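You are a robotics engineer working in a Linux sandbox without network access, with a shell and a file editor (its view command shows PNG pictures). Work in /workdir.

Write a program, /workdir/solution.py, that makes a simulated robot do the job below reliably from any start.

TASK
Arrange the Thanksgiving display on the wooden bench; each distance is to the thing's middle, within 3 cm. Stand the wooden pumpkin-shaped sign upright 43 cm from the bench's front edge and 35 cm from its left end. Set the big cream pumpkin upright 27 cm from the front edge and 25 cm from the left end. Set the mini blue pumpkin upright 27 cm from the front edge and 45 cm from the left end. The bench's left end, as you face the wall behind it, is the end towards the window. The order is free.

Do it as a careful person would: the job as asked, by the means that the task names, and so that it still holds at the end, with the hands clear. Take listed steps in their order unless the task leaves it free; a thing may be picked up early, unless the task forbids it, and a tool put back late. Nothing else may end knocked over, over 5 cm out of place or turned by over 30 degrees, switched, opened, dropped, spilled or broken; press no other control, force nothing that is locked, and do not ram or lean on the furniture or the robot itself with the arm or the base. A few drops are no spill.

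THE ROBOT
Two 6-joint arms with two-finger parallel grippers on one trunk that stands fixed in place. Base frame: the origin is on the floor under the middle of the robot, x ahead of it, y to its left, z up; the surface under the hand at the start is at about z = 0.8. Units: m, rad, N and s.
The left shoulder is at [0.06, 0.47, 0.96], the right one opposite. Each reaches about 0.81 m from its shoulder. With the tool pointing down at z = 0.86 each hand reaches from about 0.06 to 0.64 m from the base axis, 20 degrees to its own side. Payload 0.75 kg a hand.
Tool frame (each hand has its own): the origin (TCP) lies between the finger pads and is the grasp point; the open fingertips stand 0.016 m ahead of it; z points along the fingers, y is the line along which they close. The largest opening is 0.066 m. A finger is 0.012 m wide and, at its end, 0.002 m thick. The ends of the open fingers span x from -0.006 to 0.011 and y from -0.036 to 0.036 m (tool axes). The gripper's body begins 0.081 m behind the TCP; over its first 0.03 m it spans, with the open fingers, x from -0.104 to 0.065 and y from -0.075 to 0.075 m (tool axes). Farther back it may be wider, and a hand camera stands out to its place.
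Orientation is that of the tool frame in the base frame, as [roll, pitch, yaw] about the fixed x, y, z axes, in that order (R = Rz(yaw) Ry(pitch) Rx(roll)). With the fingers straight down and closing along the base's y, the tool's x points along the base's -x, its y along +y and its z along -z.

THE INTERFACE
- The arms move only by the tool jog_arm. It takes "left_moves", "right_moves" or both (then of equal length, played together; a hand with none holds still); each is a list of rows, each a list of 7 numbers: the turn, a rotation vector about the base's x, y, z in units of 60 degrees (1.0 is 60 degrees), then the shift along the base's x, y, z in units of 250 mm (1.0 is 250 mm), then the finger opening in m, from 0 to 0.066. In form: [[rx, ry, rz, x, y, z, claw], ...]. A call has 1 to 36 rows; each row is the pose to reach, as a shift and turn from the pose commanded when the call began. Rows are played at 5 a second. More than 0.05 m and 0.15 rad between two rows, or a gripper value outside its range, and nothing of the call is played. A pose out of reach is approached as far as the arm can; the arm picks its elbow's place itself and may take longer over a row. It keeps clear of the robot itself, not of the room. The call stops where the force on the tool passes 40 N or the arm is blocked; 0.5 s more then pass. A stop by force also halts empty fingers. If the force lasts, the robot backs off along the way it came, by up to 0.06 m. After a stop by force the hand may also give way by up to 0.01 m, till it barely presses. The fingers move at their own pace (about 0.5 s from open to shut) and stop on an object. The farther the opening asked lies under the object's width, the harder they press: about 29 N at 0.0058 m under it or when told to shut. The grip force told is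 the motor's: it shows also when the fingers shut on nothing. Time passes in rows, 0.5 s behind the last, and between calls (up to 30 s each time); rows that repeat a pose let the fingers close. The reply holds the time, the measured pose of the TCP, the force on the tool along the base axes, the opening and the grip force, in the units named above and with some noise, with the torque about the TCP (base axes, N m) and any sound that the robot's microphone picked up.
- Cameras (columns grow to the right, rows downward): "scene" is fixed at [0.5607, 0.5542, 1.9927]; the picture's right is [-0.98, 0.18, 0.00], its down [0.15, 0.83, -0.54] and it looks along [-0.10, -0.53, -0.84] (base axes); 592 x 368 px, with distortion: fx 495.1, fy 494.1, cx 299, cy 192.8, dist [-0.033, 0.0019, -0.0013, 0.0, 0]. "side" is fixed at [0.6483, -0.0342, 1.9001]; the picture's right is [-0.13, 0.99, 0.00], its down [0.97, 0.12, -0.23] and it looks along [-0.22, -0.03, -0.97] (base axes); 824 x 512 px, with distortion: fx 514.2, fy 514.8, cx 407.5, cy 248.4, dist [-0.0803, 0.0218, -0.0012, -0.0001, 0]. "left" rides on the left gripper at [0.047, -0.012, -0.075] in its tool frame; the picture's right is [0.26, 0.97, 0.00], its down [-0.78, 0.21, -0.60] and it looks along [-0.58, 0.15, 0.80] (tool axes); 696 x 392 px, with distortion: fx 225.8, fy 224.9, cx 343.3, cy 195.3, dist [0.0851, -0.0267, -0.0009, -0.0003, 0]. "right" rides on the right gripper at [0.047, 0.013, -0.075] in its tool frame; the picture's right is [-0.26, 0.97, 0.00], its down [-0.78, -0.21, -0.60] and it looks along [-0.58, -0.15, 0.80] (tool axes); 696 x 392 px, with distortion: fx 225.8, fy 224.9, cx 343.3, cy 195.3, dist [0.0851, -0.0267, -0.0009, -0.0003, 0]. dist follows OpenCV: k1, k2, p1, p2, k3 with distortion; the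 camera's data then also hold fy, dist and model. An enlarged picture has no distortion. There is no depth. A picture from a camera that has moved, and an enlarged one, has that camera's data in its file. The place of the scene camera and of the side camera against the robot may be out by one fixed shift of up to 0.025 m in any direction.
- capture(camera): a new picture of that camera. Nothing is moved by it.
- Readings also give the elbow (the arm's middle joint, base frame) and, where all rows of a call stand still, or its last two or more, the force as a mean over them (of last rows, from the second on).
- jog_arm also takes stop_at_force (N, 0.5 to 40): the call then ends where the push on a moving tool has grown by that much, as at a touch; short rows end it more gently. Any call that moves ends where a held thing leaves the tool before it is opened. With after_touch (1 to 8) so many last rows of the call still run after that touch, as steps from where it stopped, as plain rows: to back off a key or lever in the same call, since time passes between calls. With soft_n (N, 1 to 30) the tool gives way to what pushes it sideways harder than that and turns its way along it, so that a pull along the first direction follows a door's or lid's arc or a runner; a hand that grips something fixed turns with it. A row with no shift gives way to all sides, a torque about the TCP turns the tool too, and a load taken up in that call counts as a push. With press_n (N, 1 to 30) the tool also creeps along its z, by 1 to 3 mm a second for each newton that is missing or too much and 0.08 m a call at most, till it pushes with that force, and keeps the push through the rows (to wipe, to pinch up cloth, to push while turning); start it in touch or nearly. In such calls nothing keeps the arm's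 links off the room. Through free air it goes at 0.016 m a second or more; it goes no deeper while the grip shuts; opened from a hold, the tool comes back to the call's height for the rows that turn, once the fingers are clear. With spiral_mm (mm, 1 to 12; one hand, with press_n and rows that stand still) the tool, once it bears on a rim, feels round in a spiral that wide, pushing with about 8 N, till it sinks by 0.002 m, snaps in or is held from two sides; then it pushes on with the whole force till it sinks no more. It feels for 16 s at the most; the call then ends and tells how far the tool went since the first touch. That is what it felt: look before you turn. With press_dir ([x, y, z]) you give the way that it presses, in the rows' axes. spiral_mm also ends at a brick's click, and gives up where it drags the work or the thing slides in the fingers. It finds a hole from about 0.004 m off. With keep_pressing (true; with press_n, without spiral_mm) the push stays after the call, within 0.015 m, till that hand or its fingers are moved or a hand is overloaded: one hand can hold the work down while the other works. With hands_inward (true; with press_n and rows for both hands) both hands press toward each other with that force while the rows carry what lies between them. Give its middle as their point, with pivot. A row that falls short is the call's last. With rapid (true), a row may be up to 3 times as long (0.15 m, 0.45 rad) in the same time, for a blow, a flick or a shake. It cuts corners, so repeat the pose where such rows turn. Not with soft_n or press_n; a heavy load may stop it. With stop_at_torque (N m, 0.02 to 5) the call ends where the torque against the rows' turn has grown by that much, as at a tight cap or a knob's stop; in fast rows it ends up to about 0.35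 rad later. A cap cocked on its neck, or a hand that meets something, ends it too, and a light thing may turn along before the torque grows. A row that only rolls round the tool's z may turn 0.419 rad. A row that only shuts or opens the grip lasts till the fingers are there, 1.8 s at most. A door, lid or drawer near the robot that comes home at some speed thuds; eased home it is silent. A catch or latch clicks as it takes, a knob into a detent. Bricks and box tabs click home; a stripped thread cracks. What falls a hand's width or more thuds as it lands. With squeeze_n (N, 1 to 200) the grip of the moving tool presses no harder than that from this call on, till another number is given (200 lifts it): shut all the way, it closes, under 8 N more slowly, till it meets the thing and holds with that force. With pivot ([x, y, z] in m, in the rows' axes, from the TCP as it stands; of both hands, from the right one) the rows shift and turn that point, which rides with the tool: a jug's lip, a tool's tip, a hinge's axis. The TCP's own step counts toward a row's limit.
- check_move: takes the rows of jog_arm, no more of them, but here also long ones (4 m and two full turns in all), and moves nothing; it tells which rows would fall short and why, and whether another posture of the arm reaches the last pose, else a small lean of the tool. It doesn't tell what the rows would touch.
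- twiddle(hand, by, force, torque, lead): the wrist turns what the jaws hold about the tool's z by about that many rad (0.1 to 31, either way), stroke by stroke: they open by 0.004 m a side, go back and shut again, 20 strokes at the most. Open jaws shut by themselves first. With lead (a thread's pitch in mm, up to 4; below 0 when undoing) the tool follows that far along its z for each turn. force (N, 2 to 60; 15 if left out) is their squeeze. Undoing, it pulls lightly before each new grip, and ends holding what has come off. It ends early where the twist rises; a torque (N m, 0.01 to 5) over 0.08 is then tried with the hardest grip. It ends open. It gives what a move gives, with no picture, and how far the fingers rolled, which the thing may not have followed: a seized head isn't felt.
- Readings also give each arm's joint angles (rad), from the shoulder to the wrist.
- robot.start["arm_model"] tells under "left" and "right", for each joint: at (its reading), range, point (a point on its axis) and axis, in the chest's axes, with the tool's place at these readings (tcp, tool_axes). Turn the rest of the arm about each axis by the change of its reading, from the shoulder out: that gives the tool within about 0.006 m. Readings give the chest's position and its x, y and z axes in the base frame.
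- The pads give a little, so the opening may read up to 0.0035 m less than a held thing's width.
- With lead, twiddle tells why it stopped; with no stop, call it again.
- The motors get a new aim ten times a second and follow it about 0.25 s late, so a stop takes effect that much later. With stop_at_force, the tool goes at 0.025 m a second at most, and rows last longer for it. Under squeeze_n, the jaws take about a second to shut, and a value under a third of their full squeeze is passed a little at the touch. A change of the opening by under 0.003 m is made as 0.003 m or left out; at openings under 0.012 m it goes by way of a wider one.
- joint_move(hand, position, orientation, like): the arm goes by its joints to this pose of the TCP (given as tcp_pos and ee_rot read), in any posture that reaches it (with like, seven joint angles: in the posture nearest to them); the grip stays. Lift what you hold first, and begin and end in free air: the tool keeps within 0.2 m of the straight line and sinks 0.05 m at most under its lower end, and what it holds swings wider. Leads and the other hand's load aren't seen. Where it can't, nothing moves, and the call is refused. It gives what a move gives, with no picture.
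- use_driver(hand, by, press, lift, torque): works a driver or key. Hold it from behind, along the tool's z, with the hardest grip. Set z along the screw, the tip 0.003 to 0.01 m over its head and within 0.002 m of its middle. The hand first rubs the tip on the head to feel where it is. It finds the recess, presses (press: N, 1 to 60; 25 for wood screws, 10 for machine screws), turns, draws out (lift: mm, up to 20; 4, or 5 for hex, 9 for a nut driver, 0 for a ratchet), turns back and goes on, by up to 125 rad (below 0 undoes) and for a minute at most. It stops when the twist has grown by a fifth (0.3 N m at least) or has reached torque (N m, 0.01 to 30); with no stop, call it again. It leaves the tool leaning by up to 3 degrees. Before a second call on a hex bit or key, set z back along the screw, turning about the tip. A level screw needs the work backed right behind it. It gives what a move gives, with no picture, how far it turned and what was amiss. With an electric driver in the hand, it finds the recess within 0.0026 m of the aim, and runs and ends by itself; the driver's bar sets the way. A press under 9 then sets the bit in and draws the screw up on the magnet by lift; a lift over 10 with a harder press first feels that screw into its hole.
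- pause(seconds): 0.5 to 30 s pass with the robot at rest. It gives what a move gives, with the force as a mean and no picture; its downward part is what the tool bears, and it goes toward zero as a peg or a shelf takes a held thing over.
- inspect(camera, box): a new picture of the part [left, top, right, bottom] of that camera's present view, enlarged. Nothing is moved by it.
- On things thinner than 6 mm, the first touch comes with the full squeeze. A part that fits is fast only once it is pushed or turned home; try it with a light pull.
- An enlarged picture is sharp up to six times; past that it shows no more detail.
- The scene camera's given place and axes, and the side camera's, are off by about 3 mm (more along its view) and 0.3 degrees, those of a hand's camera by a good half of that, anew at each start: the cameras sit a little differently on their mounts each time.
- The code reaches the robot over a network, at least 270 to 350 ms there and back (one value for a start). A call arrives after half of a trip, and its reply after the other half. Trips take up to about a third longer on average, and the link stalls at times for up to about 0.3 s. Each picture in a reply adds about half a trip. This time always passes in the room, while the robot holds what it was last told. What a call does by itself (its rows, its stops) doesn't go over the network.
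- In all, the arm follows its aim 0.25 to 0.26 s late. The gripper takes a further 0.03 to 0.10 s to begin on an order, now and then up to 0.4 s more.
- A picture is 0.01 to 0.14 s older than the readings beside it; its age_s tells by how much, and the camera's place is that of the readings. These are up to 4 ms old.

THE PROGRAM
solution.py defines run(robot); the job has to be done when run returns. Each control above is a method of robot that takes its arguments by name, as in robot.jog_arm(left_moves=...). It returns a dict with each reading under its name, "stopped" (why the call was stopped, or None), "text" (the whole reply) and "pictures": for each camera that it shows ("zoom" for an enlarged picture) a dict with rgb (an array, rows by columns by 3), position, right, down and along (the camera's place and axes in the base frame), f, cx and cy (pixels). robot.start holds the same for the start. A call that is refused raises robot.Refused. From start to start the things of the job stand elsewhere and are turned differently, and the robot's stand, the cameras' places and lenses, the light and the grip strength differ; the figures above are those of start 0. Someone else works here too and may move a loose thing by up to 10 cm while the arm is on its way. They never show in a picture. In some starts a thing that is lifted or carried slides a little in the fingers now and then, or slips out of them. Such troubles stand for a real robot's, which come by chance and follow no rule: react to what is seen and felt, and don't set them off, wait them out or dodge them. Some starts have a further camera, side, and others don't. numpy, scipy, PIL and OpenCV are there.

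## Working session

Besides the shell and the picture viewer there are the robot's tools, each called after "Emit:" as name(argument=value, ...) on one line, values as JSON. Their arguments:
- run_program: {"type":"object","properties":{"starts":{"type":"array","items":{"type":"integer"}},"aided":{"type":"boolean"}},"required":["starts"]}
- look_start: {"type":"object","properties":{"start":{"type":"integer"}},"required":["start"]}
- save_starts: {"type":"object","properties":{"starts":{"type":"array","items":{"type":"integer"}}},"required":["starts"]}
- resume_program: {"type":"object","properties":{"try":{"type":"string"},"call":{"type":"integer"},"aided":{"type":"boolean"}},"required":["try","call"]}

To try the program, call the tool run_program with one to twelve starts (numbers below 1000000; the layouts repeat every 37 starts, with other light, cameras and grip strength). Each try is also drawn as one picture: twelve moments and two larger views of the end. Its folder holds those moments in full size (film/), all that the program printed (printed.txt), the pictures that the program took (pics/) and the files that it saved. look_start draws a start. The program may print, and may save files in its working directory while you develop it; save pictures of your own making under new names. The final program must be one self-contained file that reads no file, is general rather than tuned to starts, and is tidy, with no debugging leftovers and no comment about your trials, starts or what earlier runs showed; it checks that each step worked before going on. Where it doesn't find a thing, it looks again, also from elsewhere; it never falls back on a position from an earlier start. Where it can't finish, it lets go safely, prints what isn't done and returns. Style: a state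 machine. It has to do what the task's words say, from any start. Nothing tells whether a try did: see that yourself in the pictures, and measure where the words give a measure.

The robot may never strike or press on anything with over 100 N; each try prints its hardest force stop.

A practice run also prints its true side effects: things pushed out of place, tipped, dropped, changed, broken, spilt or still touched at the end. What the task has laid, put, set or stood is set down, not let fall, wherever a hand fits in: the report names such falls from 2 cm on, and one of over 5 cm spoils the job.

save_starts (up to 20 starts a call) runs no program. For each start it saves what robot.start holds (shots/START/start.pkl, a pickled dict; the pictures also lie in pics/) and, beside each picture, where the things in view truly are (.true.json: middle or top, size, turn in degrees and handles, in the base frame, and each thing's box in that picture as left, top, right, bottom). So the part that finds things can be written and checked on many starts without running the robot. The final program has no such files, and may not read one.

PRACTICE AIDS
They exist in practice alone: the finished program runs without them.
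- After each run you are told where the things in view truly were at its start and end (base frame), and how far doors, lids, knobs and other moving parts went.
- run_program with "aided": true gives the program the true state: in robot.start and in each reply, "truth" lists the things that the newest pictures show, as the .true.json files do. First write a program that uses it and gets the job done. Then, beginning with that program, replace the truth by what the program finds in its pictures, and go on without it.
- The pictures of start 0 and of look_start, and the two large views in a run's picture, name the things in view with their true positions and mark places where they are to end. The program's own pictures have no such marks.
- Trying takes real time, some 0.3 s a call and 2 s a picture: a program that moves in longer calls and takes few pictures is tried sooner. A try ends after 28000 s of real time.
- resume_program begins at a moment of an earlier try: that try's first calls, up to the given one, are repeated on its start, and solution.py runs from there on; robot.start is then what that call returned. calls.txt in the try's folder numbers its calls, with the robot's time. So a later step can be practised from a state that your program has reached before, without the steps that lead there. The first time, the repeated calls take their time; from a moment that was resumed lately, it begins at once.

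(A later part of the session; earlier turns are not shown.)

```bash
cd /workdir; cat src/e_plan.py src/f_job.py; cat dev/trace.py
```

```text
# ---------------------------------------------------------------------------- planning

STAND_OFF = 0.09  # the hand comes in along its fingers from this far


@dataclass
class Plan:
    """One arm takes a thing with one grip and carries it along a route."""
    thing: Thing
    arm: Arm
    grip: Pose
    route: Pose
    final: bool


def crowding(clearance, roomy):
    """Cost of passing close to something."""
    return np.where(clearance > 0.004, 4 * ramp(-clearance, -roomy, 0) ** 3, np.inf)


class Planner:
    """Chooses the arm, the grip, the heading and the route that keep most room to spare."""
    RELAY_COST = 3.0

    def __init__(self, arms, bench, thing, things):
        self.arms, self.bench, self.thing, self.shape = arms, bench, thing, thing.shape
        self.others = [(t.shape, t.pose) for t in things if t is not thing and t.pose is not None]
        self.reserved = [(t.shape, t.at_goal(bench.yaw)) for t in things
                         if t is not thing and isinstance(t.shape, Pumpkin)]

    def thing_clearance(self, poses, obstacles):
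        clearance = np.ones(poses.place.shape[:-1])
        for shape, pose in obstacles:
            mine = shape.distance(pose.inner(poses.outer(self.shape.skin)))
            theirs = self.shape.distance(poses.inverse().outer(pose.outer(shape.skin)))
            clearance = np.minimum(clearance, np.minimum(mine.min(-1), theirs.min(-1)))
        return clearance

    def hand_clearance(self, arm, tools):
        centres, radii = arm.balls(tools, self.shape.grips.wide)
        clearance = np.ones(tools.place.shape[:-1])
        for shape, pose in self.others:
            clearance = np.minimum(clearance, (shape.distance(pose.inner(centres)) - radii).min(-1))
        return clearance

    def grip_costs(self, arm, poses):
        """The cost of going in to and out of every grip (columns) at every pose (rows)."""
        tools = poses[:, None] @ self.shape.grips.tools[None]
        costs = arm.strain(tools) + self.shape.grips.costs
        fine = np.isfinite(costs)
        tools = tools[fine]
        near = tools.backed(STAND_OFF)
        high = arm.above(near)
        way = [tools, tools.backed(STAND_OFF / 2), near]
        way += [near.shifted(k * (high.place - near.place)) for k in (0.33, 0.67, 1)]
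        costs[fine] += 0.3 * np.max([arm.strain(pose) for pose in way], axis=0)
        costs[fine] += crowding(np.min([self.hand_clearance(arm, pose) for pose in way], axis=0), 0.05)
        return costs

    def route(self, arm, grip, end):
        """The best curve from where the thing stands to the end pose, and what it costs."""
        start = self.thing.pose
        share, angle, size = grid([0.1, 0.5, 0.9], np.radians(np.arange(0, 360, 45)), [0, 0.08, 0.16, 0.3]).T
        bends = start.place + share[:, None] * (end.place - start.place) + size[:, None] * aimed(angle, 0.0)[..., 0]

        def curve(bend, count):
            t = np.linspace(0, 1, count)[:, None]
            place = (1 - t) ** 2 * start.place + 2 * t * (1 - t) * bend[..., None, :] + t ** 2 * end.place
            return Pose.standing(place[..., 0], place[..., 1], start.yaw + t[:, 0] * wrap(end.yaw - start.yaw))

        curves = curve(bends, 24)
        tools = curves @ grip
        clearance = np.minimum(self.thing_clearance(curves, self.others), self.hand_clearance(arm, tools))
        clearance += np.maximum(0.008 - clearance[:, :1], 0)
        depth = self.bench.inner(curves.place)[..., 0]
        costs = arm.strain(tools) + 3 * crowding(clearance, 0.06)
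        costs += 100 * np.maximum(np.minimum(depth[:, :1], 0.12) - depth, 0)
        costs += 100 * np.maximum(depth - np.maximum(depth[:, :1], 0.46), 0)
        costs[np.abs(np.diff(arm.joints(tools), axis=1)).max((1, 2)) > 0.4] = np.inf
        costs = costs.mean(1) + 5 * np.linalg.norm(np.diff(curves.place, axis=1), axis=-1).sum(1)
        return curve(bends[np.argmin(costs)], 1000), costs.min()

    def plan(self, aside):
        """The cheapest way to the goal, directly or by way of a stop, or else just aside; or None."""
        start = self.thing.pose
        goals = self.thing.at_goal(start.yaw + np.radians(np.arange(-180, 180, 5)))
        x, y, turn = grid([0.14, 0.22, 0.3, 0.38], [-0.15, -0.08, 0, 0.08, 0.15], np.radians([-50, -25, 0, 25, 50])).T
        stops = Pose.standing(self.bench.place[0] + x, y, start.yaw + turn)
        ends = Pose(np.vstack([goals.place, stops.place]), np.vstack([goals.axes, stops.axes]))
        final = np.arange(len(ends.place)) < len(goals.place)
        turns = 0.6 * wrap(ends.yaw[:, None] - np.r_[start.yaw, goals.yaw]) ** 2

        room = crowding(self.thing_clearance(ends, self.others), 0.05) * 2
        room[final] += 2 * crowding(self.thing_clearance(goals, self.reserved), 0.05)
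        at_end = np.array([self.grip_costs(arm, ends) for arm in self.arms]) + room[:, None]
        at_start = np.array([self.grip_costs(arm, start[None]) for arm in self.arms])
        costs = at_start + at_end + turns[:, :1]
        for stop in np.flatnonzero(~final):
            if aside:
                stays = np.linalg.norm(ends.place[stop] - start.place) < 0.06
                costs[:, stop] += np.inf if stays else crowding(self.thing_clearance(ends[stop], self.reserved), 0.1)
            else:
                onward = at_end[:, stop, None] + at_end[:, final] + turns[stop, 1:, None]
                costs[:, stop] += self.RELAY_COST + onward.min()

        best, lowest = None, np.inf
        for flat in np.argsort(costs, axis=None)[:200:4]:
            side, end, index = np.unravel_index(flat, costs.shape)
            if costs[side, end, index] + 0.5 >= lowest:
                break
            grip = self.shape.grips.tools[index]
            route, cost = self.route(self.arms[side], grip, ends[end])
            if costs[side, end, index] + cost < lowest:
                best = Plan(self.thing, self.arms[side], grip, route, final[end])
                lowest = costs[side, end, index] + cost
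        return best


# ----------------------------------------------------------------------- state machine

class Job:
    """Each state does one step, checks it, and returns the next state."""
    GOOD_ENOUGH = 0.014  # a thing measured farther than this from its place is moved again
    LIFT = 0.014  # things are carried so low that a slip does no harm
    LEG = 0.08  # a load is measured again after this much of its route
    LEAN = np.radians(2.5)
    MAX_TRIES = 16
    # Places (x, y) with azimuth and pitch from which the left hand's camera overlooks the bench.
    LOOKOUTS = [((0.24, 0.2), -15, 90), ((0.36, 0.15), -25, 72), ((0.2, 0.36), -30, 90), ((0.52, 0.12), -30, 60)]

    def __init__(self, robot):
        self.link = Link(robot)
        self.arms = [Arm(self.link, side) for side in ("left", "right")]
        self.things = [Thing(name, SHAPES[name]) for name in PLACES]
        self.eyes = Eyes(self.link, self.arms, self.things)
        self.plan = self.guide = None

    def run(self):
        state = self.survey
        while state:
            state = state()

    # Steps that several states share.

    def holding(self):
        low, high = self.plan.thing.shape.grips.held
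        return low < self.plan.arm.opening < high

    def lookouts(self, arm):
        """Brings the hand to one lookout after the other."""
        arm.grip(OPEN, 0.4)
        for (x, y), azimuth, pitch in self.LOOKOUTS:
            place = np.array([x, y * arm.outward, CLEAR_HEIGHT + 0.02])
            if arm.swing(Pose.pointing(place, azimuth * arm.outward, pitch)):
                yield

    def steer(self, pose, within):
        """Brings the held thing upright to the pose, going by the cameras; false if that is stopped."""
        arm, guide = self.plan.arm, self.guide
        for _ in range(3):
            if not arm.line(guide.aim(pose), 0.04) or not self.holding():
                return False
            now = guide.look_at_load()
            if np.linalg.norm(now.place - pose.place) < within and now.tilt < self.LEAN:
                break
        return True

    # The states.

    def survey(self):
        """Finds the bench's edges, and from them where each thing belongs."""
        left, right = self.arms
        right.swing(right.rest)
        for count in (2, len(self.LOOKOUTS)):
            views = [self.eyes.hand_view(left) for _ in islice(self.lookouts(left), count)]
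            left.swing(left.rest)
            if self.eyes.survey(views):
                for thing in self.things:
                    from_front, from_left = PLACES[thing.name]
                    thing.goal = self.eyes.bench.outer(np.array([[from_front, -from_left, 0.0]]))[0]
                return self.inspect
        return self.finish

    def inspect(self):
        """Measures all things with both hands out of the way."""
        self.eyes.look()
        return self.choose if all(thing.seen for thing in self.things) else self.search

    def search(self):
        """Looks with the hands' cameras for what the fixed ones do not show."""
        for arm in self.arms:
            if not all(thing.seen for thing in self.things):
                for _ in self.lookouts(arm):
                    self.eyes.look_from(arm)
                    if all(thing.seen for thing in self.things):
                        break
                arm.swing(arm.rest)
        return self.choose

    def choose(self):
        """Plans the next move; if the things block each other, one is moved aside."""
        due = [thing for thing in self.things
               if thing.seen and thing.miss > self.GOOD_ENOUGH and thing.tries < self.MAX_TRIES]
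        for aside in (False, True):
            for thing in due:
                if not (aside and thing.miss < TOLERANCE):
                    self.eyes.study(thing)
                    self.plan = Planner(self.arms, self.eyes.bench, thing, self.things).plan(aside)
                    if self.plan:
                        thing.tries += 1
                        return self.approach
        return self.finish

    def approach(self):
        """Comes down in front of the grip, and turns back if anything was moved meanwhile."""
        arm, thing = self.plan.arm, self.plan.thing
        near = (thing.pose @ self.plan.grip).backed(STAND_OFF)
        arm.grip(thing.shape.grips.wide, 0.4)
        if not arm.swing(arm.above(near)) or self.eyes.look():
            return self.park
        return self.align if arm.line(near, 0.1) and not self.eyes.look() else self.rise

    def align(self):
        """Closes in on the grip under the hand camera's guidance."""
        arm, thing = self.plan.arm, self.plan.thing
        guide = self.guide = Guide(self.eyes, arm, thing, self.plan.grip)
        if not guide.look_ahead():
            return self.rise
        for back in (0.05, 0.025):
            if not arm.line(guide.aim(thing.pose).backed(back), 0.06) or not guide.look_ahead():
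                return self.withdraw
        return self.take if arm.settle(guide.aim(thing.pose), 0.04) else self.withdraw

    def take(self):
        arm, thing, guide = self.plan.arm, self.plan.thing, self.guide
        if not guide.look_ahead():
            return self.withdraw
        if np.linalg.norm(guide.aim(thing.pose).place - arm.tool.place) > 0.003:
            arm.settle(guide.aim(thing.pose), 0.03)
        guide.grip = thing.pose.inverse() @ guide.tool
        arm.grip(thing.shape.grips.tight, 1.2)
        return self.lift if self.holding() else self.release

    def lift(self):
        arm, thing = self.plan.arm, self.plan.thing
        raised = thing.pose.shifted(self.LIFT * UP)
        if not arm.line(arm.tool.shifted((0.008 + thing.shape.grips.sag) * UP), 0.03) or not self.holding():
            return self.set_down
        self.guide.look_at_load()
        return self.carry if self.steer(raised, 0.008) else self.level

    def carry(self):
        """Follows the route leg by leg, as long as the load is held and its neighbours stay put."""
        arm, guide, route = self.plan.arm, self.guide, self.plan.route.shifted(self.LIFT * UP)
        others = [thing for thing in self.things if thing is not self.plan.thing]
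        run = np.cumsum(np.linalg.norm(np.diff(route.place, axis=0), axis=1) + 0.1 * np.abs(wrap(np.diff(route.yaw))))
        ends = np.linspace(0, run[-1], int(run[-1] / self.LEG) + 2)[1:-1]
        for leg in np.split(np.arange(len(route.place)), np.searchsorted(run, ends)):
            if self.eyes.locate(others) or not arm.join(guide.aim(route[leg]), 0.06) or not self.holding():
                return self.level
            guide.look_at_load()
        return self.set_down if self.steer(route[-1].shifted(-0.005 * UP), 0.005) else self.level

    def level(self):
        """After a carry was cut short, brings the load upright over the spot where it is."""
        if self.holding():
            self.steer(self.guide.look_at_load().upright().shifted(0.01 * UP), 0.008)
        return self.set_down

    def set_down(self):
        """Lowers the load until the hand falls short of its aim, which shows that the bench bears it."""
        arm, sag = self.plan.arm, self.plan.thing.shape.grips.sag
        tool, short = arm.tool, 0.0
        for _ in range(8):
            if not self.holding():
                break
            height = arm.tool.place[2] - 0.006
            if not arm.line(tool.shifted((height - tool.place[2]) * UP), 0.02):
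                break
            short += arm.tool.place[2] - height
            if short > sag + 0.014 or short > sag + 0.005 and self.guide.look_at_load().place[2] < TOP + 0.005:
                arm.ease((short - sag) * UP)
                break
        return self.release

    def release(self):
        thing = self.plan.thing
        thing.pose = self.guide.load.upright()
        self.plan.arm.grip(thing.shape.grips.wide, 1.6)
        return self.withdraw

    def withdraw(self):
        arm = self.plan.arm
        arm.line(arm.tool.backed(STAND_OFF).shifted(0.01 * UP), 0.06)
        return self.rise

    def rise(self):
        arm = self.plan.arm
        arm.line(arm.above(arm.tool), 0.12)
        return self.park

    def park(self):
        self.plan.arm.swing(self.plan.arm.rest)
        return self.inspect

    def finish(self):
        """Tells what is not done."""
        if self.eyes.bench is None:
            print("Not done: the bench's edges were not found, so nothing was moved.")
            return
        for thing in self.things:
            if not thing.seen:
                print(f"Not done: the {thing.name} was not found standing upright.")
            elif thing.miss > TOLERANCE:
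                print(f"Not done: the {thing.name} stands {100 * thing.miss:.0f} cm from its place.")


def run(robot):
    Job(robot).run()


# ---- development tracing
import pickle, time
np.set_printoptions(precision=3,suppress=True,linewidth=220)
KEY={'cream':90,'mini':30,'wooden':0}
def truth_pose(t):
    k=t['name'].split()[0]; yaw=np.radians(t['yaw']+KEY[k]); P=Pose.standing(t['centre'][0],t['centre'][1],yaw)
    return P.shifted(P.axes@[0,.013,0]) if k=='wooden' else P
class Spy:
    def __init__(s,robot):
        s.r=robot; s.start=robot.start; s.Refused=robot.Refused; s.T={}; s.log=[]; s.last=robot.start; s.tag=''; s.n=0; s.shown={}; s.note(robot.start); s.job=None
    def note(s,r):
        for t in r.get('truth') or []:
            k=t['name'].split()[0]
            if (k in KEY and t['centre'][0]<.8) or k=='decorating': s.T[k]=t
    def diff(s):
        o=''
        for k in KEY:
            if k in s.T:
                t=s.T[k]; v=np.r_[t['centre'],t['yaw']/1000,t['tilt']/1000]
                if k not in s.shown or np.abs(v-s.shown[k]).max()>.0015:
                    s.shown[k]=v; o+=f" [{k} {np.array(t['centre'])} y{t['yaw']:.0f} t{t['tilt']:.0f}]"
        return o
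    def jog_arm(s,**kw):
        r=s.r.jog_arm(**kw); s.n+=1; s.last=r; s.note(r); h=list(kw)[0][:-6]
        extra=[l for l in r['text'].split('\n') if l and not l.startswith(('left','right','chest','time','stop'))]
        print(f"{s.n} {r['time_s']:.0f}s {s.tag} {h[0].upper()}",np.array(r[h+'_tcp_pos']),f"w{r[h+'_grip_width']*1e3:.1f} F{np.linalg.norm(r[h+'_wrist_force']):.0f} Fz{r[h+'_wrist_force'][2]:.0f}",(r['stopped'] or '')[:90],extra or '',s.diff())
        return r
    def keep(s,r,cam,key):
        s.n+=1; s.note(r); d=s.diff()
        if d: print(f'{s.n}    pic {cam}',d)
        s.log.append(dict(n=s.n,tag=s.tag,cam=cam,zoom=key=='zoom',pic=r['pictures'][key],truth=dict(s.T),last={k:v for k,v in s.last.items() if k not in('pictures','truth')},
            thing=s.job.plan.thing.name if s.job and s.job.plan else None)); return r
    def capture(s,camera): return s.keep(s.r.capture(camera=camera),camera,camera)
    def inspect(s,camera,box): return s.keep(s.r.inspect(camera=camera,box=box),camera,'zoom')
def vs(spy,thing,pose):
    k=thing.name.split()[0]
    if k not in spy.T: return ''
    t=spy.T[k]; tp=truth_pose(t); dz=t['centre'][2]-{'cream':.856,'mini':.830,'wooden':.922}[k]
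    mid=pose.outer(thing.shape.middle[None])[0]-tp.outer(thing.shape.middle[None])[0]-dz*UP
    return f"est-true {np.round(mid*1e3).astype(int)} yaw {np.degrees(wrap(pose.yaw-tp.yaw)):.0f} z {(pose.place[2]-TOP)*1e3:.0f}/{dz*1e3:.0f} tilt {np.degrees(pose.tilt):.0f}/{t['tilt']:.0f}"
_support=support; SUP=[]
def support(o):
    SUP.append(_support(o)); return SUP[-1]
def hook(cls,name,after):
    f=getattr(cls,name)
    def g(self,*a,**k):
        r=f(self,*a,**k); after(self,r,*a); return r
    setattr(cls,name,g)
def err(g): return f"E {np.round(g.shift*1e3).astype(int)} {np.round(np.degrees(Rotation.from_matrix(g.tool.axes@g.arm.tool.axes.T).as_rotvec()),1)}"
hook(Guide,'look_ahead',lambda g,r: print('     ahead',r,f'{max(SUP[-3:]):.2f}',err(g),vs(g.eyes.link.robot,g.thing,g.thing.pose),'off',np.round(g.arm.tool.inner(g.aim(g.thing.pose).place)*1e3,1)))
hook(Guide,'look_at_load',lambda g,r: print('     load',f'{SUP[-2]:.2f} {SUP[-1]:.2f}',err(g),vs(g.eyes.link.robot,g.thing,r),'grip',np.round(g.grip.place*1e3).astype(int)))
def looked(e,r,*a):
    print('     look',r,' | '.join(f"{t.name[0]} {'' if t.seen else 'UNSEEN'} {vs(e.link.robot,t,t.pose)[9:].split(' z')[0] if t.pose else ''}" for t in e.things))
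hook(Eyes,'locate',lambda e,r,*a: (r or e.link.robot.tag=='inspect' or not all(t.seen for t in e.things)) and looked(e,r)); hook(Eyes,'look_from',looked)
hook(Eyes,'study',lambda e,r,t: print('     study',t.name,f'{SUP[-1]:.2f}',vs(e.link.robot,t,t.pose)))
hook(Eyes,'survey',lambda e,r,*a: print('     survey',r,r and (e.bench.place[:2],round(np.degrees(e.bench.yaw),1)),e.link.robot.T.get('decorating',{}).get('centre',[0,0])[1]+1.01))
def run(robot):
    spy=Spy(robot)
    if NO_SIDE: spy.start={**spy.start,'pictures':{k:v for k,v in spy.start['pictures'].items() if k!='side'}}
    job=Job(spy); spy.job=job
    state=job.survey
    try:
        while state:
            spy.tag=state.__name__; t0=time.process_time()
            if spy.tag=='approach':
                p=job.plan; tools=p.route@p.grip; az=np.degrees(np.arctan2(tools.axes[:,1,1],tools.axes[:,0,1]))-90
                print(f'PLAN {p.thing.name} {p.arm.side} final={p.final} pitch {np.degrees(np.arcsin(-tools.axes[0,2,2])):.0f} az {az[0]:.0f}>{az[-1]:.0f} rel {np.degrees(wrap(np.radians(az[0])-p.route[0].yaw)):.0f} D {np.linalg.norm(p.arm.wrist(tools),axis=1).max():.3f} to',p.route[-1].place[:2],f'yaw {np.degrees(p.route[-1].yaw):.0f}')
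            state=state()
    finally:
        L=spy.T.get('decorating',{}).get('centre',[0,0])[1]+1.01
        G={'cream':(.47,L-.25),'wooden':(.63,L-.35),'mini':(.47,L-.45)}
        print(' '*2500)
        print('END',' '.join(f"{k} {np.round((np.array(spy.T[k]['centre'][:2])-G[k])*1e3).astype(int)} t{spy.T[k]['tilt']:.0f}" for k in G if k in spy.T),'tries',[t.tries for t in job.things])
        if SAVE_LOG: pickle.dump(spy.log,open('log.pkl','wb'))
SAVE_LOG=True
NO_SIDE=False
```

```bash
cd /workdir; cat dev/lib.py dev/sum.py dev/v.sh dev/t5.py dev/replay.py; python3 dev/sum.py 014
```

```text
import sys,time,pickle,glob,numpy as np,cv2
sys.path.insert(0,'/workdir'); sys.path.insert(0,'/workdir/dev')
import geo
from mont import mont
for f in sorted(glob.glob('/workdir/src/[a-f]*.py')): exec(compile(open(f).read(),f,'exec'))
np.set_printoptions(precision=1,suppress=True,linewidth=220)
KEY={'cream':90,'mini':30,'wooden':0}
NAME={n.split()[0]:n for n in PLACES}
def truth_pose(t):
    k=t['name'].split()[0]; yaw=np.radians(t['yaw']+KEY[k]); P=Pose.standing(t['centre'][0],t['centre'][1],yaw)
    return P.shifted(P.axes@[0,.013,0]) if k=='wooden' else P
def load(i):
    import json
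    s=pickle.load(open(f'/workdir/shots/{i}/start.pkl','rb')); T={}
    for c in s['pictures']:
        for t in json.load(open(f'/workdir/shots/{i}/pics/000_{c}.true.json'))['things']:
            if t['centre'][0]<.87: T[t['name'].split()[0]]=t
    return s,T
class Still:
    def __init__(s,r): s.start=r
def mkview(pic,cam,reading,wood=None):
    link=Link(Still(reading)); arms={h:Arm(link,h) for h in ('left','right')}
    if cam in arms:
        v=View(pic,Unknown(camera_pose(pic),.008,3,arms[cam].tool.place)); v.hide_fingers(arms[cam].tool.inverse()@camera_pose(pic),arms[cam].opening)
    else:
        v=View(pic,Unknown(camera_pose(pic),.012,.3))
        for a in arms.values(): v.hide_arm(a)
    v.wood=v.wood_colour() if wood is None else wood; v.develop(v.wood); v.rgb=pic['rgb']; return v
def draw(v,outlines,centre=None,rad=None,size=300,text='',gain=1.5):
    im=np.clip(v.rgb[...,::-1]*float(gain),0,255).astype(np.uint8); im[v.free==0]=im[v.free==0]//2+np.uint8([40,0,40])
    if centre is None: k=size/im.shape[1]; o=np.zeros(2); sz=(size,int(im.shape[0]*k))
    else:
        c=v.project(centre[None])[0]; r=rad*v.scale(centre[None])[0]; k=size/(2*r); o=c-r; sz=(size,size)
    im=cv2.warpAffine(im,np.array([[k,0,-k*o[0]],[0,k,-k*o[1]]]),sz,flags=cv2.INTER_CUBIC)
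    for ol in outlines:
        if ol.view is not v: continue
        for p,s in zip((v.project(ol.body.pose.outer(ol.points))-o)*k,ol.support()):
            cv2.circle(im,(int(p[0]*4),int(p[1]*4)),5,(0,int(255*s),int(255*(1-s))),-1,cv2.LINE_AA,2)
    cv2.putText(im,text,(3,14),0,.45,(0,255,255),1,cv2.LINE_AA); return im
STARTS=list(range(40))+list(range(1000,1010))+list(range(501010,501015))+list(range(901015,901020))
import sys,re,glob,numpy as np
# one line for each plan of the runs:  sum.py PREFIX
for d in sorted(glob.glob(f'/workdir/runs/{sys.argv[1]}*'),key=lambda d:int(d.split('start')[1])):
    L=[l for l in open(d+'/printed.txt').read().split('\n') if l.strip()]
    print(d.split('/')[-1],[l.strip() for l in L if l.strip().startswith(('END','Not done','Trace'))], re.findall(r'\d+s',''.join(l for l in L if re.match(r'\d+ \d+s',l))[-200:])[-1:])
    parts=re.split(r'\nPLAN ','\n'.join(L))[1:]
    for p in parts:
        h=p.split('\n')[0]; tags=[t for t in re.findall(r'\n\d+ \d+s (\w+) ',p)]
        ws=[float(w) for w in re.findall(r's (?:take|lift|carry|level|set_down) .*? w([\d.]+)',p)]
        loads=re.findall(r'load ([\d.]+) ([\d.]+) .*?est-true \[(.*?)\] yaw (\S+) z (\S+)/(\S+) tilt (\S+)/(\S+)',p)
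        why=('' if 'set_down' in tags else ' ENDS@'+([t for t in tags if t not in('rise','park','withdraw','release','search')] or ['-'])[-1])+(' LEVEL' if 'level' in tags else '')+(' MOVED' if 'look True' in p else '')+(' UNSEEN' if 'UNSEEN' in p else '')+(' AHEADFAIL' if 'ahead False' in p else '')+(' SLIP' if 'held thing left' in p else '')+(' FORCE' if 'passed its limit' in p else '')+(' BLOCK' if 'block' in p else '')+(' SEARCH' if 'search' in tags else '')
        if len(sys.argv)>2 and not why: continue
        s=''
        if loads:
            z=[float(l[5]) for l in loads]; ez=[float(l[4])-float(l[5]) for l in loads]
            s=f" z {min(z[1:-1] or z):.0f}..{max(z):.0f} dz {min(ez):.0f}..{max(ez):.0f} tilt {max(float(l[7]) for l in loads):.0f}/{loads[-1][7]} sup {min(float(l[0]) for l in loads):.2f} {min(float(l[1]) for l in loads):.2f}"
        F=max([int(f) for f in re.findall(r' F(\d+)',p)] or [0]); w=[x for x in ws if x<ws[0]+1 or 1]
        h=re.sub(r' (pumpkin|sign)| to \[.*?\]|final=|pitch ','',h).replace('True','fin').replace('False','RELAY')
        print('   ',h,f"w{ws[-1]:.0f}" if ws else '',f'F{F}',s,why)
#!/bin/bash
# compact view of a run's log: v.sh RUN [from] [to]
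grep -v '^ *$' /workdir/runs/$1/printed.txt | sed -e "s/\['stops so far[^]]*\]//" -e 's/est-true //' -e 's/  */ /g' -e 's/\[ /[/g' -e 's/ \]/]/g' -e 's/0\.\([0-9][0-9][0-9]\)/.\1/g' | grep -v -e ' park ' -e ' rise ' -e '^ look False' | sed -n "${2:-1},${3:-400}p" | cut -c1-170
from lib import *
# draws logged pictures with the true outline:  t5.py RUN n n n ...
L=pickle.load(open(f'/workdir/runs/{sys.argv[1]}/log.pkl','rb'))
ns=[int(a) for a in sys.argv[2:]]
ims=[]; W={}
for e in L:
    if e['cam'] not in W: W[e['cam']]=mkview(e['pic'],e['cam'],e['last']).wood
    if e['n'] in ns:
        v=mkview(e['pic'],e['cam'],e['last'],W[e['cam']])
        k=e['thing'].split()[0]; sh=SHAPES[e['thing']]; t=e['truth'][k]; P=truth_pose(t).shifted((t['centre'][2]-{'cream':.856,'mini':.830,'wooden':.922}[k])*UP)
        b=Unknown(P,0.012,2); ol=fit([v],sh,b,reaches=(.02,.012,.006,.003,.002))
        hand=e['cam'] in('left','right')
        ims.append(draw(v,ol,*((None,None) if hand else (P.outer(sh.middle[None])[0],sh.extent*1.3)),size=696 if hand else 392,text=f"{e['n']} {e['tag']} {e['cam']} {support(ol):.2f}"))
        print(e['n'],np.round(b.error[:3]*1e3),np.degrees(b.error[3:]))
rows=[[]]
for im in ims:
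    if sum(i.shape[1] for i in rows[-1])+im.shape[1]>1600: rows.append([])
    rows[-1].append(im[:391])
rows=[np.hstack(r) for r in rows]; w=max(r.shape[1] for r in rows)
cv2.imwrite('/workdir/pics/z.png',np.vstack([np.pad(r,((0,0),(0,w-r.shape[1]),(0,0))) for r in rows]))
from lib import *
# replays the logged hand views through Guide.look_ahead
class FakeLink:
    def picture(s,cam): return s.pic
def replay(run,only=None,verbose=True):
    L=pickle.load(open(f'/workdir/runs/{run}/log.pkl','rb'))
    link=FakeLink(); link.reading=L[0]['last']; arms={h:Arm(link,h) for h in ('left','right')}
    eyes=Eyes.__new__(Eyes); eyes.link=link; eyes.arms=list(arms.values()); eyes.wood={}
    prev=-9; out=[]
    for e in L:
        if e['cam'] not in eyes.wood: eyes.wood[e['cam']]=mkview(e['pic'],e['cam'],e['last']).wood
        if e['cam'] in arms and e['tag'] in('align','take'):
            k=e['thing'].split()[0]
            if only and k not in only: continue
            link.reading=e['last']; link.pic=e['pic']; arm=arms[e['cam']]
            if e['n']-prev>4:
                th=Thing(e['thing'],SHAPES[e['thing']],truth_pose(e['truth'][k])); y0=th.pose.yaw; g=Guide(eyes,arm,th,None); line=f"\n{run[4:]} {e['n']} {k[0]}{e['cam'][0]}"
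                print(line,end='')
            prev=e['n']; ok=g.look_ahead()
            rv=np.degrees(Rotation.from_matrix(g.tool.axes@arm.tool.axes.T).as_rotvec())
            print(f" | {'' if ok else 'FAIL'}{max(SUP):.2f} {np.round(g.shift*1e3).astype(int)}{np.round(rv).astype(int)} {np.degrees(wrap(th.pose.yaw-y0)):.0f}".replace('[ ','[').replace('  ',' ').replace('  ',' '),end=''); SUP.clear()
import lib
_s=support; SUP=[]
def sup(o): SUP.append(_s(o)); return SUP[-1]
lib.support=sup
if __name__=='__main__':
    for r in sys.argv[2:]: replay(r,sys.argv[1].split(','))
    print()
014_start1 ['END cream [0 2] t0 wooden [ 2 -7] t1 mini [3 1] t0 tries [1, 2, 1]'] ['407s']
    cream left fin 63 az -126>-116 rel -180 D 0.500 yaw 64 w7 F19  z 7..19 dz -2..2 tilt 4/1 sup 0.31 0.51 
    wooden right RELAY 32 az 20>20 rel 20 D 0.521 yaw -0 w22 F18  z 5..18 dz -2..0 tilt 4/2 sup 0.40 0.62 
    wooden left fin 32 az -34>-19 rel -33 D 0.524 yaw 14 w22 F24  z 7..20 dz 0..2 tilt 2/1 sup 0.55 0.43 
    mini right fin 54 az 10>40 rel 10 D 0.530 yaw 30 w53 F11  z 12..23 dz -9..0 tilt 6/3 sup 0.45 0.06 
014_start3 ['END cream [-2  2] t0 wooden [-4 -9] t1 mini [0 4] t0 tries [1, 1, 1]'] ['343s']
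    cream left fin 63 az -43>-43 rel 0 D 0.511 yaw -43 w12 F16  z 9..23 dz -2..0 tilt 2/1 sup 0.54 0.44 
    wooden right fin 26 az -31>29 rel -31 D 0.555 yaw 60 w16 F22  z 2..15 dz -1..6 tilt 5/3 sup 0.42 0.35 
    mini right fin 72 az 90>55 rel 90 D 0.483 yaw -35 w56 F13  z 10..17 dz -2..-1 tilt 2/2 sup 0.61 0.52 
014_start4 ['END cream [-4  5] t0 wooden [ 4 -5] t1 mini [0 9] t0 tries [2, 16, 6]'] ['1002s']
    cream right RELAY 72 az -203>-228 rel -180 D 0.483 yaw -48 w12 F16  z 12..16 dz -2..0 tilt 1/0 sup 0.56 0.46 
    cream left fin 54 az -47>-52 rel 0 D 0.518 yaw -52 w11 F15  z 11..18 dz -3..-1 tilt 2/0 sup 0.53 0.51 
    wooden right fin 32 az -20>40 rel -20 D 0.556 yaw 60 w22 F33  z 4..19 dz 0..3 tilt 1/1 sup 0.48 0.33  UNSEEN
    mini right fin 63 az 80>60 rel 80 D 0.441 yaw -20  F8   ENDS@approach MOVED
    wooden right fin 20 az 54>54 rel 176 D 0.560 yaw -122  F8   ENDS@approach MOVED UNSEEN
    mini right fin 63 az 80>60 rel 80 D 0.441 yaw -20 w54 F10  z 11..15 dz -1..0 tilt 1/1 sup 0.41 0.42  LEVEL MOVED
    wooden right fin 20 az 54>54 rel 176 D 0.560 yaw -122  F5   ENDS@approach MOVED UNSEEN
    wooden right fin 20 az 54>54 rel 176 D 0.560 yaw -122  F10   ENDS@approach MOVED UNSEEN
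    wooden right fin 20 az 54>54 rel 176 D 0.560 yaw -122  F6   ENDS@approach MOVED UNSEEN
    wooden right fin 20 az 54>54 rel 176 D 0.560 yaw -122  F9   ENDS@approach MOVED UNSEEN
    wooden right fin 20 az 54>54 rel 176 D 0.560 yaw -122  F4   ENDS@approach MOVED
    wooden right fin 20 az 54>54 rel 176 D 0.560 yaw -122  F8   ENDS@approach MOVED UNSEEN
    wooden right fin 20 az 54>54 rel 176 D 0.560 yaw -122  F8   ENDS@approach MOVED UNSEEN
    wooden right fin 20 az 54>54 rel 176 D 0.560 yaw -122  F6   ENDS@approach MOVED UNSEEN
    mini right fin 72 az 62>57 rel 70 D 0.468 yaw -13  F8   ENDS@approach MOVED
    wooden right fin 20 az 54>54 rel 176 D 0.560 yaw -122  F9   ENDS@approach MOVED UNSEEN
    mini right fin 72 az 62>57 rel 70 D 0.468 yaw -13  F7   ENDS@approach MOVED
    wooden right fin 20 az 54>54 rel 176 D 0.560 yaw -122  F9   ENDS@approach MOVED UNSEEN
    mini right fin 72 az 62>57 rel 70 D 0.468 yaw -13  F7   ENDS@approach MOVED
    wooden right fin 20 az 54>54 rel 176 D 0.560 yaw -122  F6   ENDS@approach MOVED
    wooden right fin 20 az 54>54 rel 176 D 0.560 yaw -122  F7   ENDS@approach MOVED
    wooden right fin 20 az 54>54 rel 176 D 0.560 yaw -122  F8   ENDS@approach MOVED
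    wooden right fin 20 az 54>54 rel 176 D 0.560 yaw -122  F4   ENDS@approach MOVED UNSEEN
    mini right fin 63 az 82>57 rel 90 D 0.440 yaw -33 w54 F8  z 10..16 dz -2..0 tilt 1/1 sup 0.43 0.38 
014_start5 ['END cream [-1  5] t0 wooden [ -6 -10] t1 mini [1 2] t0 tries [1, 1, 1]'] ['375s']
    cream right fin 45 az -1>49 rel 180 D 0.536 yaw -131 w12 F12  z 9..16 dz -3..0 tilt 4/1 sup 0.48 0.48 
    wooden right fin 32 az -20>35 rel -20 D 0.566 yaw 55 w18 F22  z 0..18 dz -2..1 tilt 6/2 sup 0.45 0.36  LEVEL FORCE
    mini right fin 63 az 80>60 rel 80 D 0.452 yaw -20 w55 F10  z 10..16 dz -1..1 tilt 4/3 sup 0.48 0.49 
014_start6 ['END cream [0 1] t0 wooden [-5 -5] t1 mini [1 5] t0 tries [1, 2, 1]'] ['423s']
    cream left fin 63 az -53>-48 rel 180 D 0.497 yaw 132 w12 F16  z 10..15 dz -1..2 tilt 2/0 sup 0.45 0.52 
    wooden right RELAY 38 az 7>7 rel 7 D 0.485 yaw -0 w21 F17  z 8..20 dz -1..-1 tilt 2/1 sup 0.43 0.58 
    wooden left fin 26 az -44>-29 rel -42 D 0.540 yaw 13 w22 F15  z 5..21 dz -1..1 tilt 3/1 sup 0.61 0.47 
    mini right fin 54 az 90>75 rel 90 D 0.503 yaw -15 w56 F9  z 9..14 dz 0..1 tilt 1/1 sup 0.51 0.03 
014_start7 ['END cream [-3  3] t0 wooden [ -2 -10] t1 mini [-2  2] t0 tries [4, 10, 4]'] ['1512s']
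    cream right RELAY 72 az -61>-36 rel -170 D 0.505 yaw 134  F5   ENDS@approach MOVED
    cream right RELAY 63 az -248>-248 rel 0 D 0.514 yaw 112 w19 F16  z 1..13 dz 0..4 tilt 1/0 sup 0.52 0.39 
    cream left fin 63 az -70>-65 rel -180 D 0.498 yaw 115 w0 F19  z 2..12 dz 0..1 tilt 1/1 sup 0.39 0.38  ENDS@carry MOVED SLIP
    cream left fin 63 az -62>-57 rel -180 D 0.494 yaw 123 w12 F17  z 10..16 dz 0..1 tilt 1/0 sup 0.47 0.37 
    wooden right fin 32 az -20>35 rel -20 D 0.559 yaw 55 w22 F29  z 4..14 dz 0..6 tilt 3/1 sup 0.53 0.40  UNSEEN
    mini right fin 72 az 70>65 rel 70 D 0.476 yaw -5 w57 F9  z 9..16 dz -1..2 tilt 2/1 sup 0.59 0.00  LEVEL MOVED
    wooden right fin 20 az 50>55 rel -6 D 0.543 yaw 61 w21 F31  z 0..5 dz -2..1 tilt 2/1 sup 0.51 0.40  LEVEL FORCE
    mini right fin 63 az 75>60 rel 80 D 0.446 yaw -20 w56 F9  z 10..13 dz 0..0 tilt 0/0 sup 0.57 0.36  LEVEL MOVED
    wooden right fin 20 az 25>25 rel 149 D 0.564 yaw -124 w19 F18  z 5..17 dz 0..5 tilt 7/6 sup 0.18 0.14  MOVED UNSEEN
    wooden right fin 20 az 43>53 rel -167 D 0.565 yaw -140 w19 F24  z 0..7 dz 4..7 tilt 3/1 sup 0.33 0.61  LEVEL FORCE
    wooden right fin 20 az 44>49 rel -167 D 0.559 yaw -144 w19 F22  z 0..2 dz 2..4 tilt 4/1 sup 0.37 0.61  LEVEL FORCE
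    wooden right fin 20 az 53>53 rel -158 D 0.565 yaw -149 w21 F27  z -1..3 dz 3..4 tilt 5/5 sup 0.30 0.12  LEVEL MOVED FORCE
    wooden right fin 26 az 49>49 rel -6 D 0.550 yaw 56 w22 F33  z 0..7 dz -5..-1 tilt 2/2 sup 0.62 0.37  LEVEL FORCE
    wooden right fin 26 az 50>50 rel -6 D 0.550 yaw 56 w22 F14  z 6..28 dz -4..0 tilt 2/1 sup 0.59 0.41 
    mini right fin 63 az 75>65 rel 80 D 0.449 yaw -15 w55 F10  z 10..13 dz 0..1 tilt 0/0 sup 0.58 0.00  LEVEL MOVED
    wooden right fin 20 az 51>51 rel 176 D 0.561 yaw -125 w22 F17  z 1..3 dz -2..0 tilt 2/1 sup 0.22 0.69  LEVEL FORCE
    wooden right fin 26 az 49>54 rel -6 D 0.554 yaw 60 w21 F29  z 1..16 dz -2..1 tilt 2/1 sup 0.59 0.43  LEVEL FORCE
    mini right fin 72 az 74>59 rel 80 D 0.473 yaw -21 w55 F15  z 8..14 dz 0..1 tilt 1/0 sup 0.57 0.00 
014_start8 ['END cream [1 0] t0 wooden [-2 -4] t1 mini [ 3 -2] t0 tries [2, 5, 1]'] ['616s']
    cream left fin 63 az -101>-91 rel -180 D 0.495 yaw 89  F8   ENDS@align MOVED AHEADFAIL
    cream left fin 63 az -95>-90 rel -180 D 0.507 yaw 90 w12 F16  z 12..22 dz -5..0 tilt 1/0 sup 0.43 0.45 
    wooden right RELAY 44 az 8>8 rel 8 D 0.483 yaw -0 w0 F14  z 5..13 dz -2..-2 tilt 2/1 sup 0.42 0.63  ENDS@carry MOVED SLIP
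    wooden right RELAY 44 az 6>6 rel 8 D 0.488 yaw -2 w0 F10  z 5..5 dz -2..-2 tilt 2/2 sup 0.39 0.58  ENDS@lift MOVED SLIP
    wooden right RELAY 44 az 1>1 rel 8 D 0.494 yaw -7 w22 F18  z 10..16 dz -2..-2 tilt 2/0 sup 0.40 0.57 
    wooden left fin 26 az -50>-30 rel -42 D 0.561 yaw 13 w0 F15  z 5..5 dz -2..-2 tilt 4/4 sup 0.58 0.63  ENDS@lift MOVED SLIP
    wooden left fin 26 az -50>-30 rel -42 D 0.560 yaw 12 w22 F23  z 6..26 dz -2..-1 tilt 3/2 sup 0.55 0.59 
    mini right fin 63 az -10>0 rel -10 D 0.511 yaw 10 w56 F12  z 10..17 dz -1..0 tilt 1/1 sup 0.65 0.00 
014_start9 ['END cream [-13  -8] t0 wooden [ 1 -6] t1 mini [1 2] t0 tries [1, 1, 1]'] ['281s']
    cream left fin 63 az -17>-27 rel 0 D 0.509 yaw -27 w0 F17  z 14..14 dz 0..1 tilt 1/0 sup 0.51 0.40  ENDS@carry SLIP
    wooden right fin 32 az -7>33 rel -7 D 0.555 yaw 40 w22 F24  z 11..19 dz -2..1 tilt 1/0 sup 0.57 0.48 
    mini right fin 54 az -0>-0 rel 0 D 0.438 yaw -0 w54 F8  z 10..16 dz -2..1 tilt 2/2 sup 0.60 0.05 
```

```bash
cd /workdir; dev/v.sh 014_start5 | awk '/PLAN wooden/,/PLAN mini/' | head -70; cat runs/015_start5/printed.txt | grep -v '^ *$' | cut -c1-200 | head -50
```

```text
PLAN wooden sign right final=True pitch 32 az -20>35 rel -20 D .566 to [.618 -.017] yaw 55
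83 145s approach R [.299 -.559 1.108] w55.4 F3 Fz0 
84 150s approach R [.542 -.384 1.096] w55.4 F4 Fz-1 
87 154s approach R [.543 -.384 1.071] w55.4 F3 Fz0 
 ahead True 0.45 E [-1 7 0] [-2.6 0.2 0.7] [-1 7 0] yaw -0 z -0/0 tilt 0/1 off [-0.4 -7.1 91.4]
91 160s align R [.573 -.401 1.048] w55.4 F6 Fz-5 
 ahead True 0.44 E [0 7 0] [-3.2 0.2 1.] [-1 7 0] yaw -0 z -0/0 tilt 0/1 off [-2.9 1.4 50.4]
93 163s align R [.596 -.406 1.038] w55.4 F3 Fz-3 
 ahead True 0.45 E [1 7 -1] [-3.6 0.3 1.3] [-1 7 0] yaw -0 z -0/0 tilt 0/1 off [1.9 -0.1 23.4]
95 167s align R [.614 -0.41 1.024] w55.4 F3 Fz-1 
 ahead True 0.48 E [2 7 -1] [-4.1 0.4 1.5] [-1 7 0] yaw -1 z -0/0 tilt 0/1 off [0.7 -1.1 -0.5]
97 170s take R [.614 -0.41 1.025] w21.6 F2 Fz0 
98 173s lift R [.614 -0.41 1.028] w21.6 F5 Fz-4 [wooden [.624 -.425 .924] y0 t1]
 load 0.57 0.61 E [3 5 -1] [-3.8 -0.3 2.2] [-1 7 1] yaw -1 z 4/3 tilt 1/1 grip [-8 0 223]
102 176s lift R [.615 -.408 1.032] w21.6 F8 Fz-8 [wooden [.625 -.423 .929] y0 t1]
 load 0.55 0.61 E [3 5 -1] [-3.7 -0.7 2.4] [-1 7 1] yaw -0 z 8/7 tilt 1/1 grip [-8 -1 223]
106 182s carry R [.604 -0.35 1.038] w21.6 F9 Fz-9 [wooden [.616 -.365 .935] y6 t0]
 load 0.53 0.59 E [3 4 -2] [-3.9 -0.7 3.5] [-1 7 0] yaw 0 z 13/13 tilt 0/0 grip [-8 -1 223]
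110 186s carry R [.592 -.294 1.044] w21.6 F7 Fz-6 [wooden [.606 -.306 0.94] y12 t1]
 load 0.50 0.57 E [3 4 -1] [-4.9 -1.7 4.5] [-2 7 1] yaw 1 z 19/18 tilt 0/1 grip [-7 -1 223]
114 192s carry R [.587 -.237 1.037] w21.6 F10 Fz-9 [wooden [.601 -.249 .933] y18 t1]
 load 0.53 0.56 E [3 3 -2] [-4.2 -1.9 4.5] [-1 6 0] yaw 2 z 12/12 tilt 0/1 grip [-7 -1 223]
118 197s carry R [.585 -.178 1.039] w21.6 F7 Fz-7 [wooden [.601 -.187 .935] y25 t1]
 load 0.56 0.50 E [3 3 -3] [-4.2 -2.5 4.3] [-2 5 -1] yaw 1 z 12/13 tilt 0/1 grip [-7 -2 223]
122 202s carry R [.584 -.126 1.039] w21.6 F15 Fz-10 [wooden [0.6 -.133 .934] y34 t1]
 load 0.64 0.50 E [3 3 -4] [-3.2 -2.9 4.5] [-3 6 -1] yaw 1 z 12/13 tilt 1/1 grip [-7 -1 223]
126 206s carry R [.595 -.074 1.043] w21.6 F20 Fz-10 [wooden [.612 -.079 .937] y43 t1]
 load 0.60 0.47 E [2 4 -5] [-2.8 -3.1 4.6] [-3 5 -2] yaw 1 z 15/16 tilt 0/1 grip [-7 -2 223]
130 212s carry R [.616 -.029 1.044] w18.0 F17 Fz-8 [wooden [.625 -.041 0.93] y51 t6]
 load 0.45 0.44 E [-3 5 -6] [-3.1 -2.6 4.5] [-3 6 -1] yaw 1 z 8/9 tilt 5/6 grip [-6 -2 230]
134 216s carry R [.619 -.025 1.04] w18.0 F7 Fz-7 [wooden [.629 -.029 .926] y55 t3]
 load 0.53 0.38 E [-3 5 -6] [-3. -3.1 4.3] [-4 3 -2] yaw 1 z 3/4 tilt 3/3 grip [-5 -3 231]
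138 220s carry R [.623 -.028 1.04] w18.0 F22 Fz-2 
 load 0.51 0.36 E [-3 5 -6] [-3.2 -3.2 4.1] [-3 2 -2] yaw 0 z 3/4 tilt 3/3 grip [-5 -4 232]
142 224s carry R [.622 -.027 1.038] w18.0 F3 Fz-1 stopped in row 6 (right hand): the force on the tool passed its limit at 40 N (the reading [wooden [.632 -.028 .924] y55
 load 0.51 0.37 E [-3 5 -6] [-3.3 -3.3 3.9] [-4 1 -2] yaw 1 z 0/2 tilt 2/2 grip [-5 -4 232]
146 228s level R [.618 -.033 1.036] w18.0 F4 Fz-4 [wooden [0.63 -.031 .922] y56 t1]
 load 0.52 0.38 E [-3 5 -6] [-3.3 -3.4 3.9] [-5 0 -2] yaw -0 z -2/0 tilt 1/1 grip [-5 -4 232]
150 232s level R [.618 -.034 1.037] w18.0 F9 Fz-6 [wooden [.628 -.032 .923] y56 t2]
 load 0.52 0.39 E [-3 5 -6] [-3.3 -3.4 3.9] [-6 1 -2] yaw -0 z -0/1 tilt 2/2 grip [-5 -4 232]
154 235s level R [.618 -.033 1.038] w18.0 F12 Fz-10 
 load 0.47 0.38 E [-3 5 -6] [-3.4 -3.4 3.8] [-4 1 -2] yaw -1 z 1/2 tilt 2/2 grip [-5 -4 232]
158 240s set_down R [.617 -.033 1.038] w18.0 F20 Fz-5 
159 242s set_down R [.618 -.035 1.038] w18.0 F8 Fz-7 [wooden [.628 -.034 .924] y56 t2]
 load 0.50 0.38 E [-3 5 -6] [-3.4 -3.4 3.7] [-6 1 -2] yaw -0 z 0/2 tilt 2/2 grip [-5 -4 233]
163 245s set_down R [.618 -.035 1.04] w18.0 F19 Fz-11 [wooden [.627 -.036 .925] y56 t3]
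164 248s release R [.619 -.034 1.047] w56.2 F13 Fz-3 [wooden [.624 -0.04 .922] y57 t1]
165 252s withdraw R [.556 -.091 1.104] w56.2 F7 Fz0 
 study mini pumpkin 0.80 [-1 7 0] yaw 80 z 0/0 tilt 0/0
PLAN mini pumpkin right final=True pitch 63 az 80>60 rel 80 D .452 to [.466 -.122] yaw -20
0 [ 0.619 -0.025  1.04 ] [ 2.681  1.023 -2.894] [-1.  -1.1 -7. ] [ 0.639  0.707  0.     0.92   0.276  0.45  -0.049] None []
0.006 [ 0.619 -0.025  1.04 ] [ 2.693  1.016 -2.883] [-14.8 -10.6 -13.7] [ 0.639  0.707  0.     0.913  0.267  0.464 -0.042] None []
0.006 [ 0.619 -0.025  1.047] [ 2.693  1.019 -2.883] [-13.4  -9.8 -13. ] [ 0.639  0.707  0.     0.892  0.257  0.483 -0.031] None []
0.006 [ 0.619 -0.025  1.052] [ 2.695  1.016 -2.882] [-16.  -10.7 -14.3] [ 0.639  0.707  0.     0.876  0.248  0.501 -0.021] None []
0.006 [ 0.62  -0.025  1.062] [ 2.689  1.021 -2.885] [-18.8 -13.6 -14.1] [ 0.639  0.705  0.     0.845  0.237  0.527 -0.009] None []
0.006 [ 0.62  -0.025  1.069] [ 2.691  1.023 -2.887] [-18.2 -13.3 -13.9] [0.639 0.705 0.    0.824 0.225 0.546 0.002] None []
0.006 [ 0.619 -0.025  1.077] [ 2.688  1.024 -2.889] [-21.4 -15.9 -15.2] [0.639 0.705 0.    0.798 0.218 0.567 0.012] None []
-0.006 [ 0.62  -0.025  1.077] [ 2.683  1.033 -2.894] [13.   9.7  1.6] [0.639 0.707 0.    0.799 0.223 0.557 0.005] None []
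-0.006 [ 0.62  -0.025  1.07 ] [ 2.683  1.032 -2.894] [10.4  6.8  1.3] [ 0.639  0.707  0.     0.822  0.23   0.538 -0.002] None []
-0.006 [ 0.621 -0.024  1.064] [ 2.681  1.032 -2.896] [13.4 10.3  1.9] [ 0.639  0.707  0.     0.841  0.239  0.518 -0.01 ] None []
-0.006 [ 0.62  -0.025  1.053] [ 2.69   1.023 -2.887] [17.4 11.7  0.4] [ 0.639  0.707  0.     0.874  0.251  0.494 -0.024] None []
-0.006 [ 0.62  -0.025  1.047] [ 2.688  1.025 -2.889] [15.9 11.5 -0.3] [ 0.639  0.707  0.     0.895  0.26   0.473 -0.035] None []
-0.006 [ 0.62  -0.025  1.042] [ 2.684  1.026 -2.892] [18.  14.2  0. ] [ 0.639  0.707  0.     0.915  0.272  0.452 -0.047] None []
```

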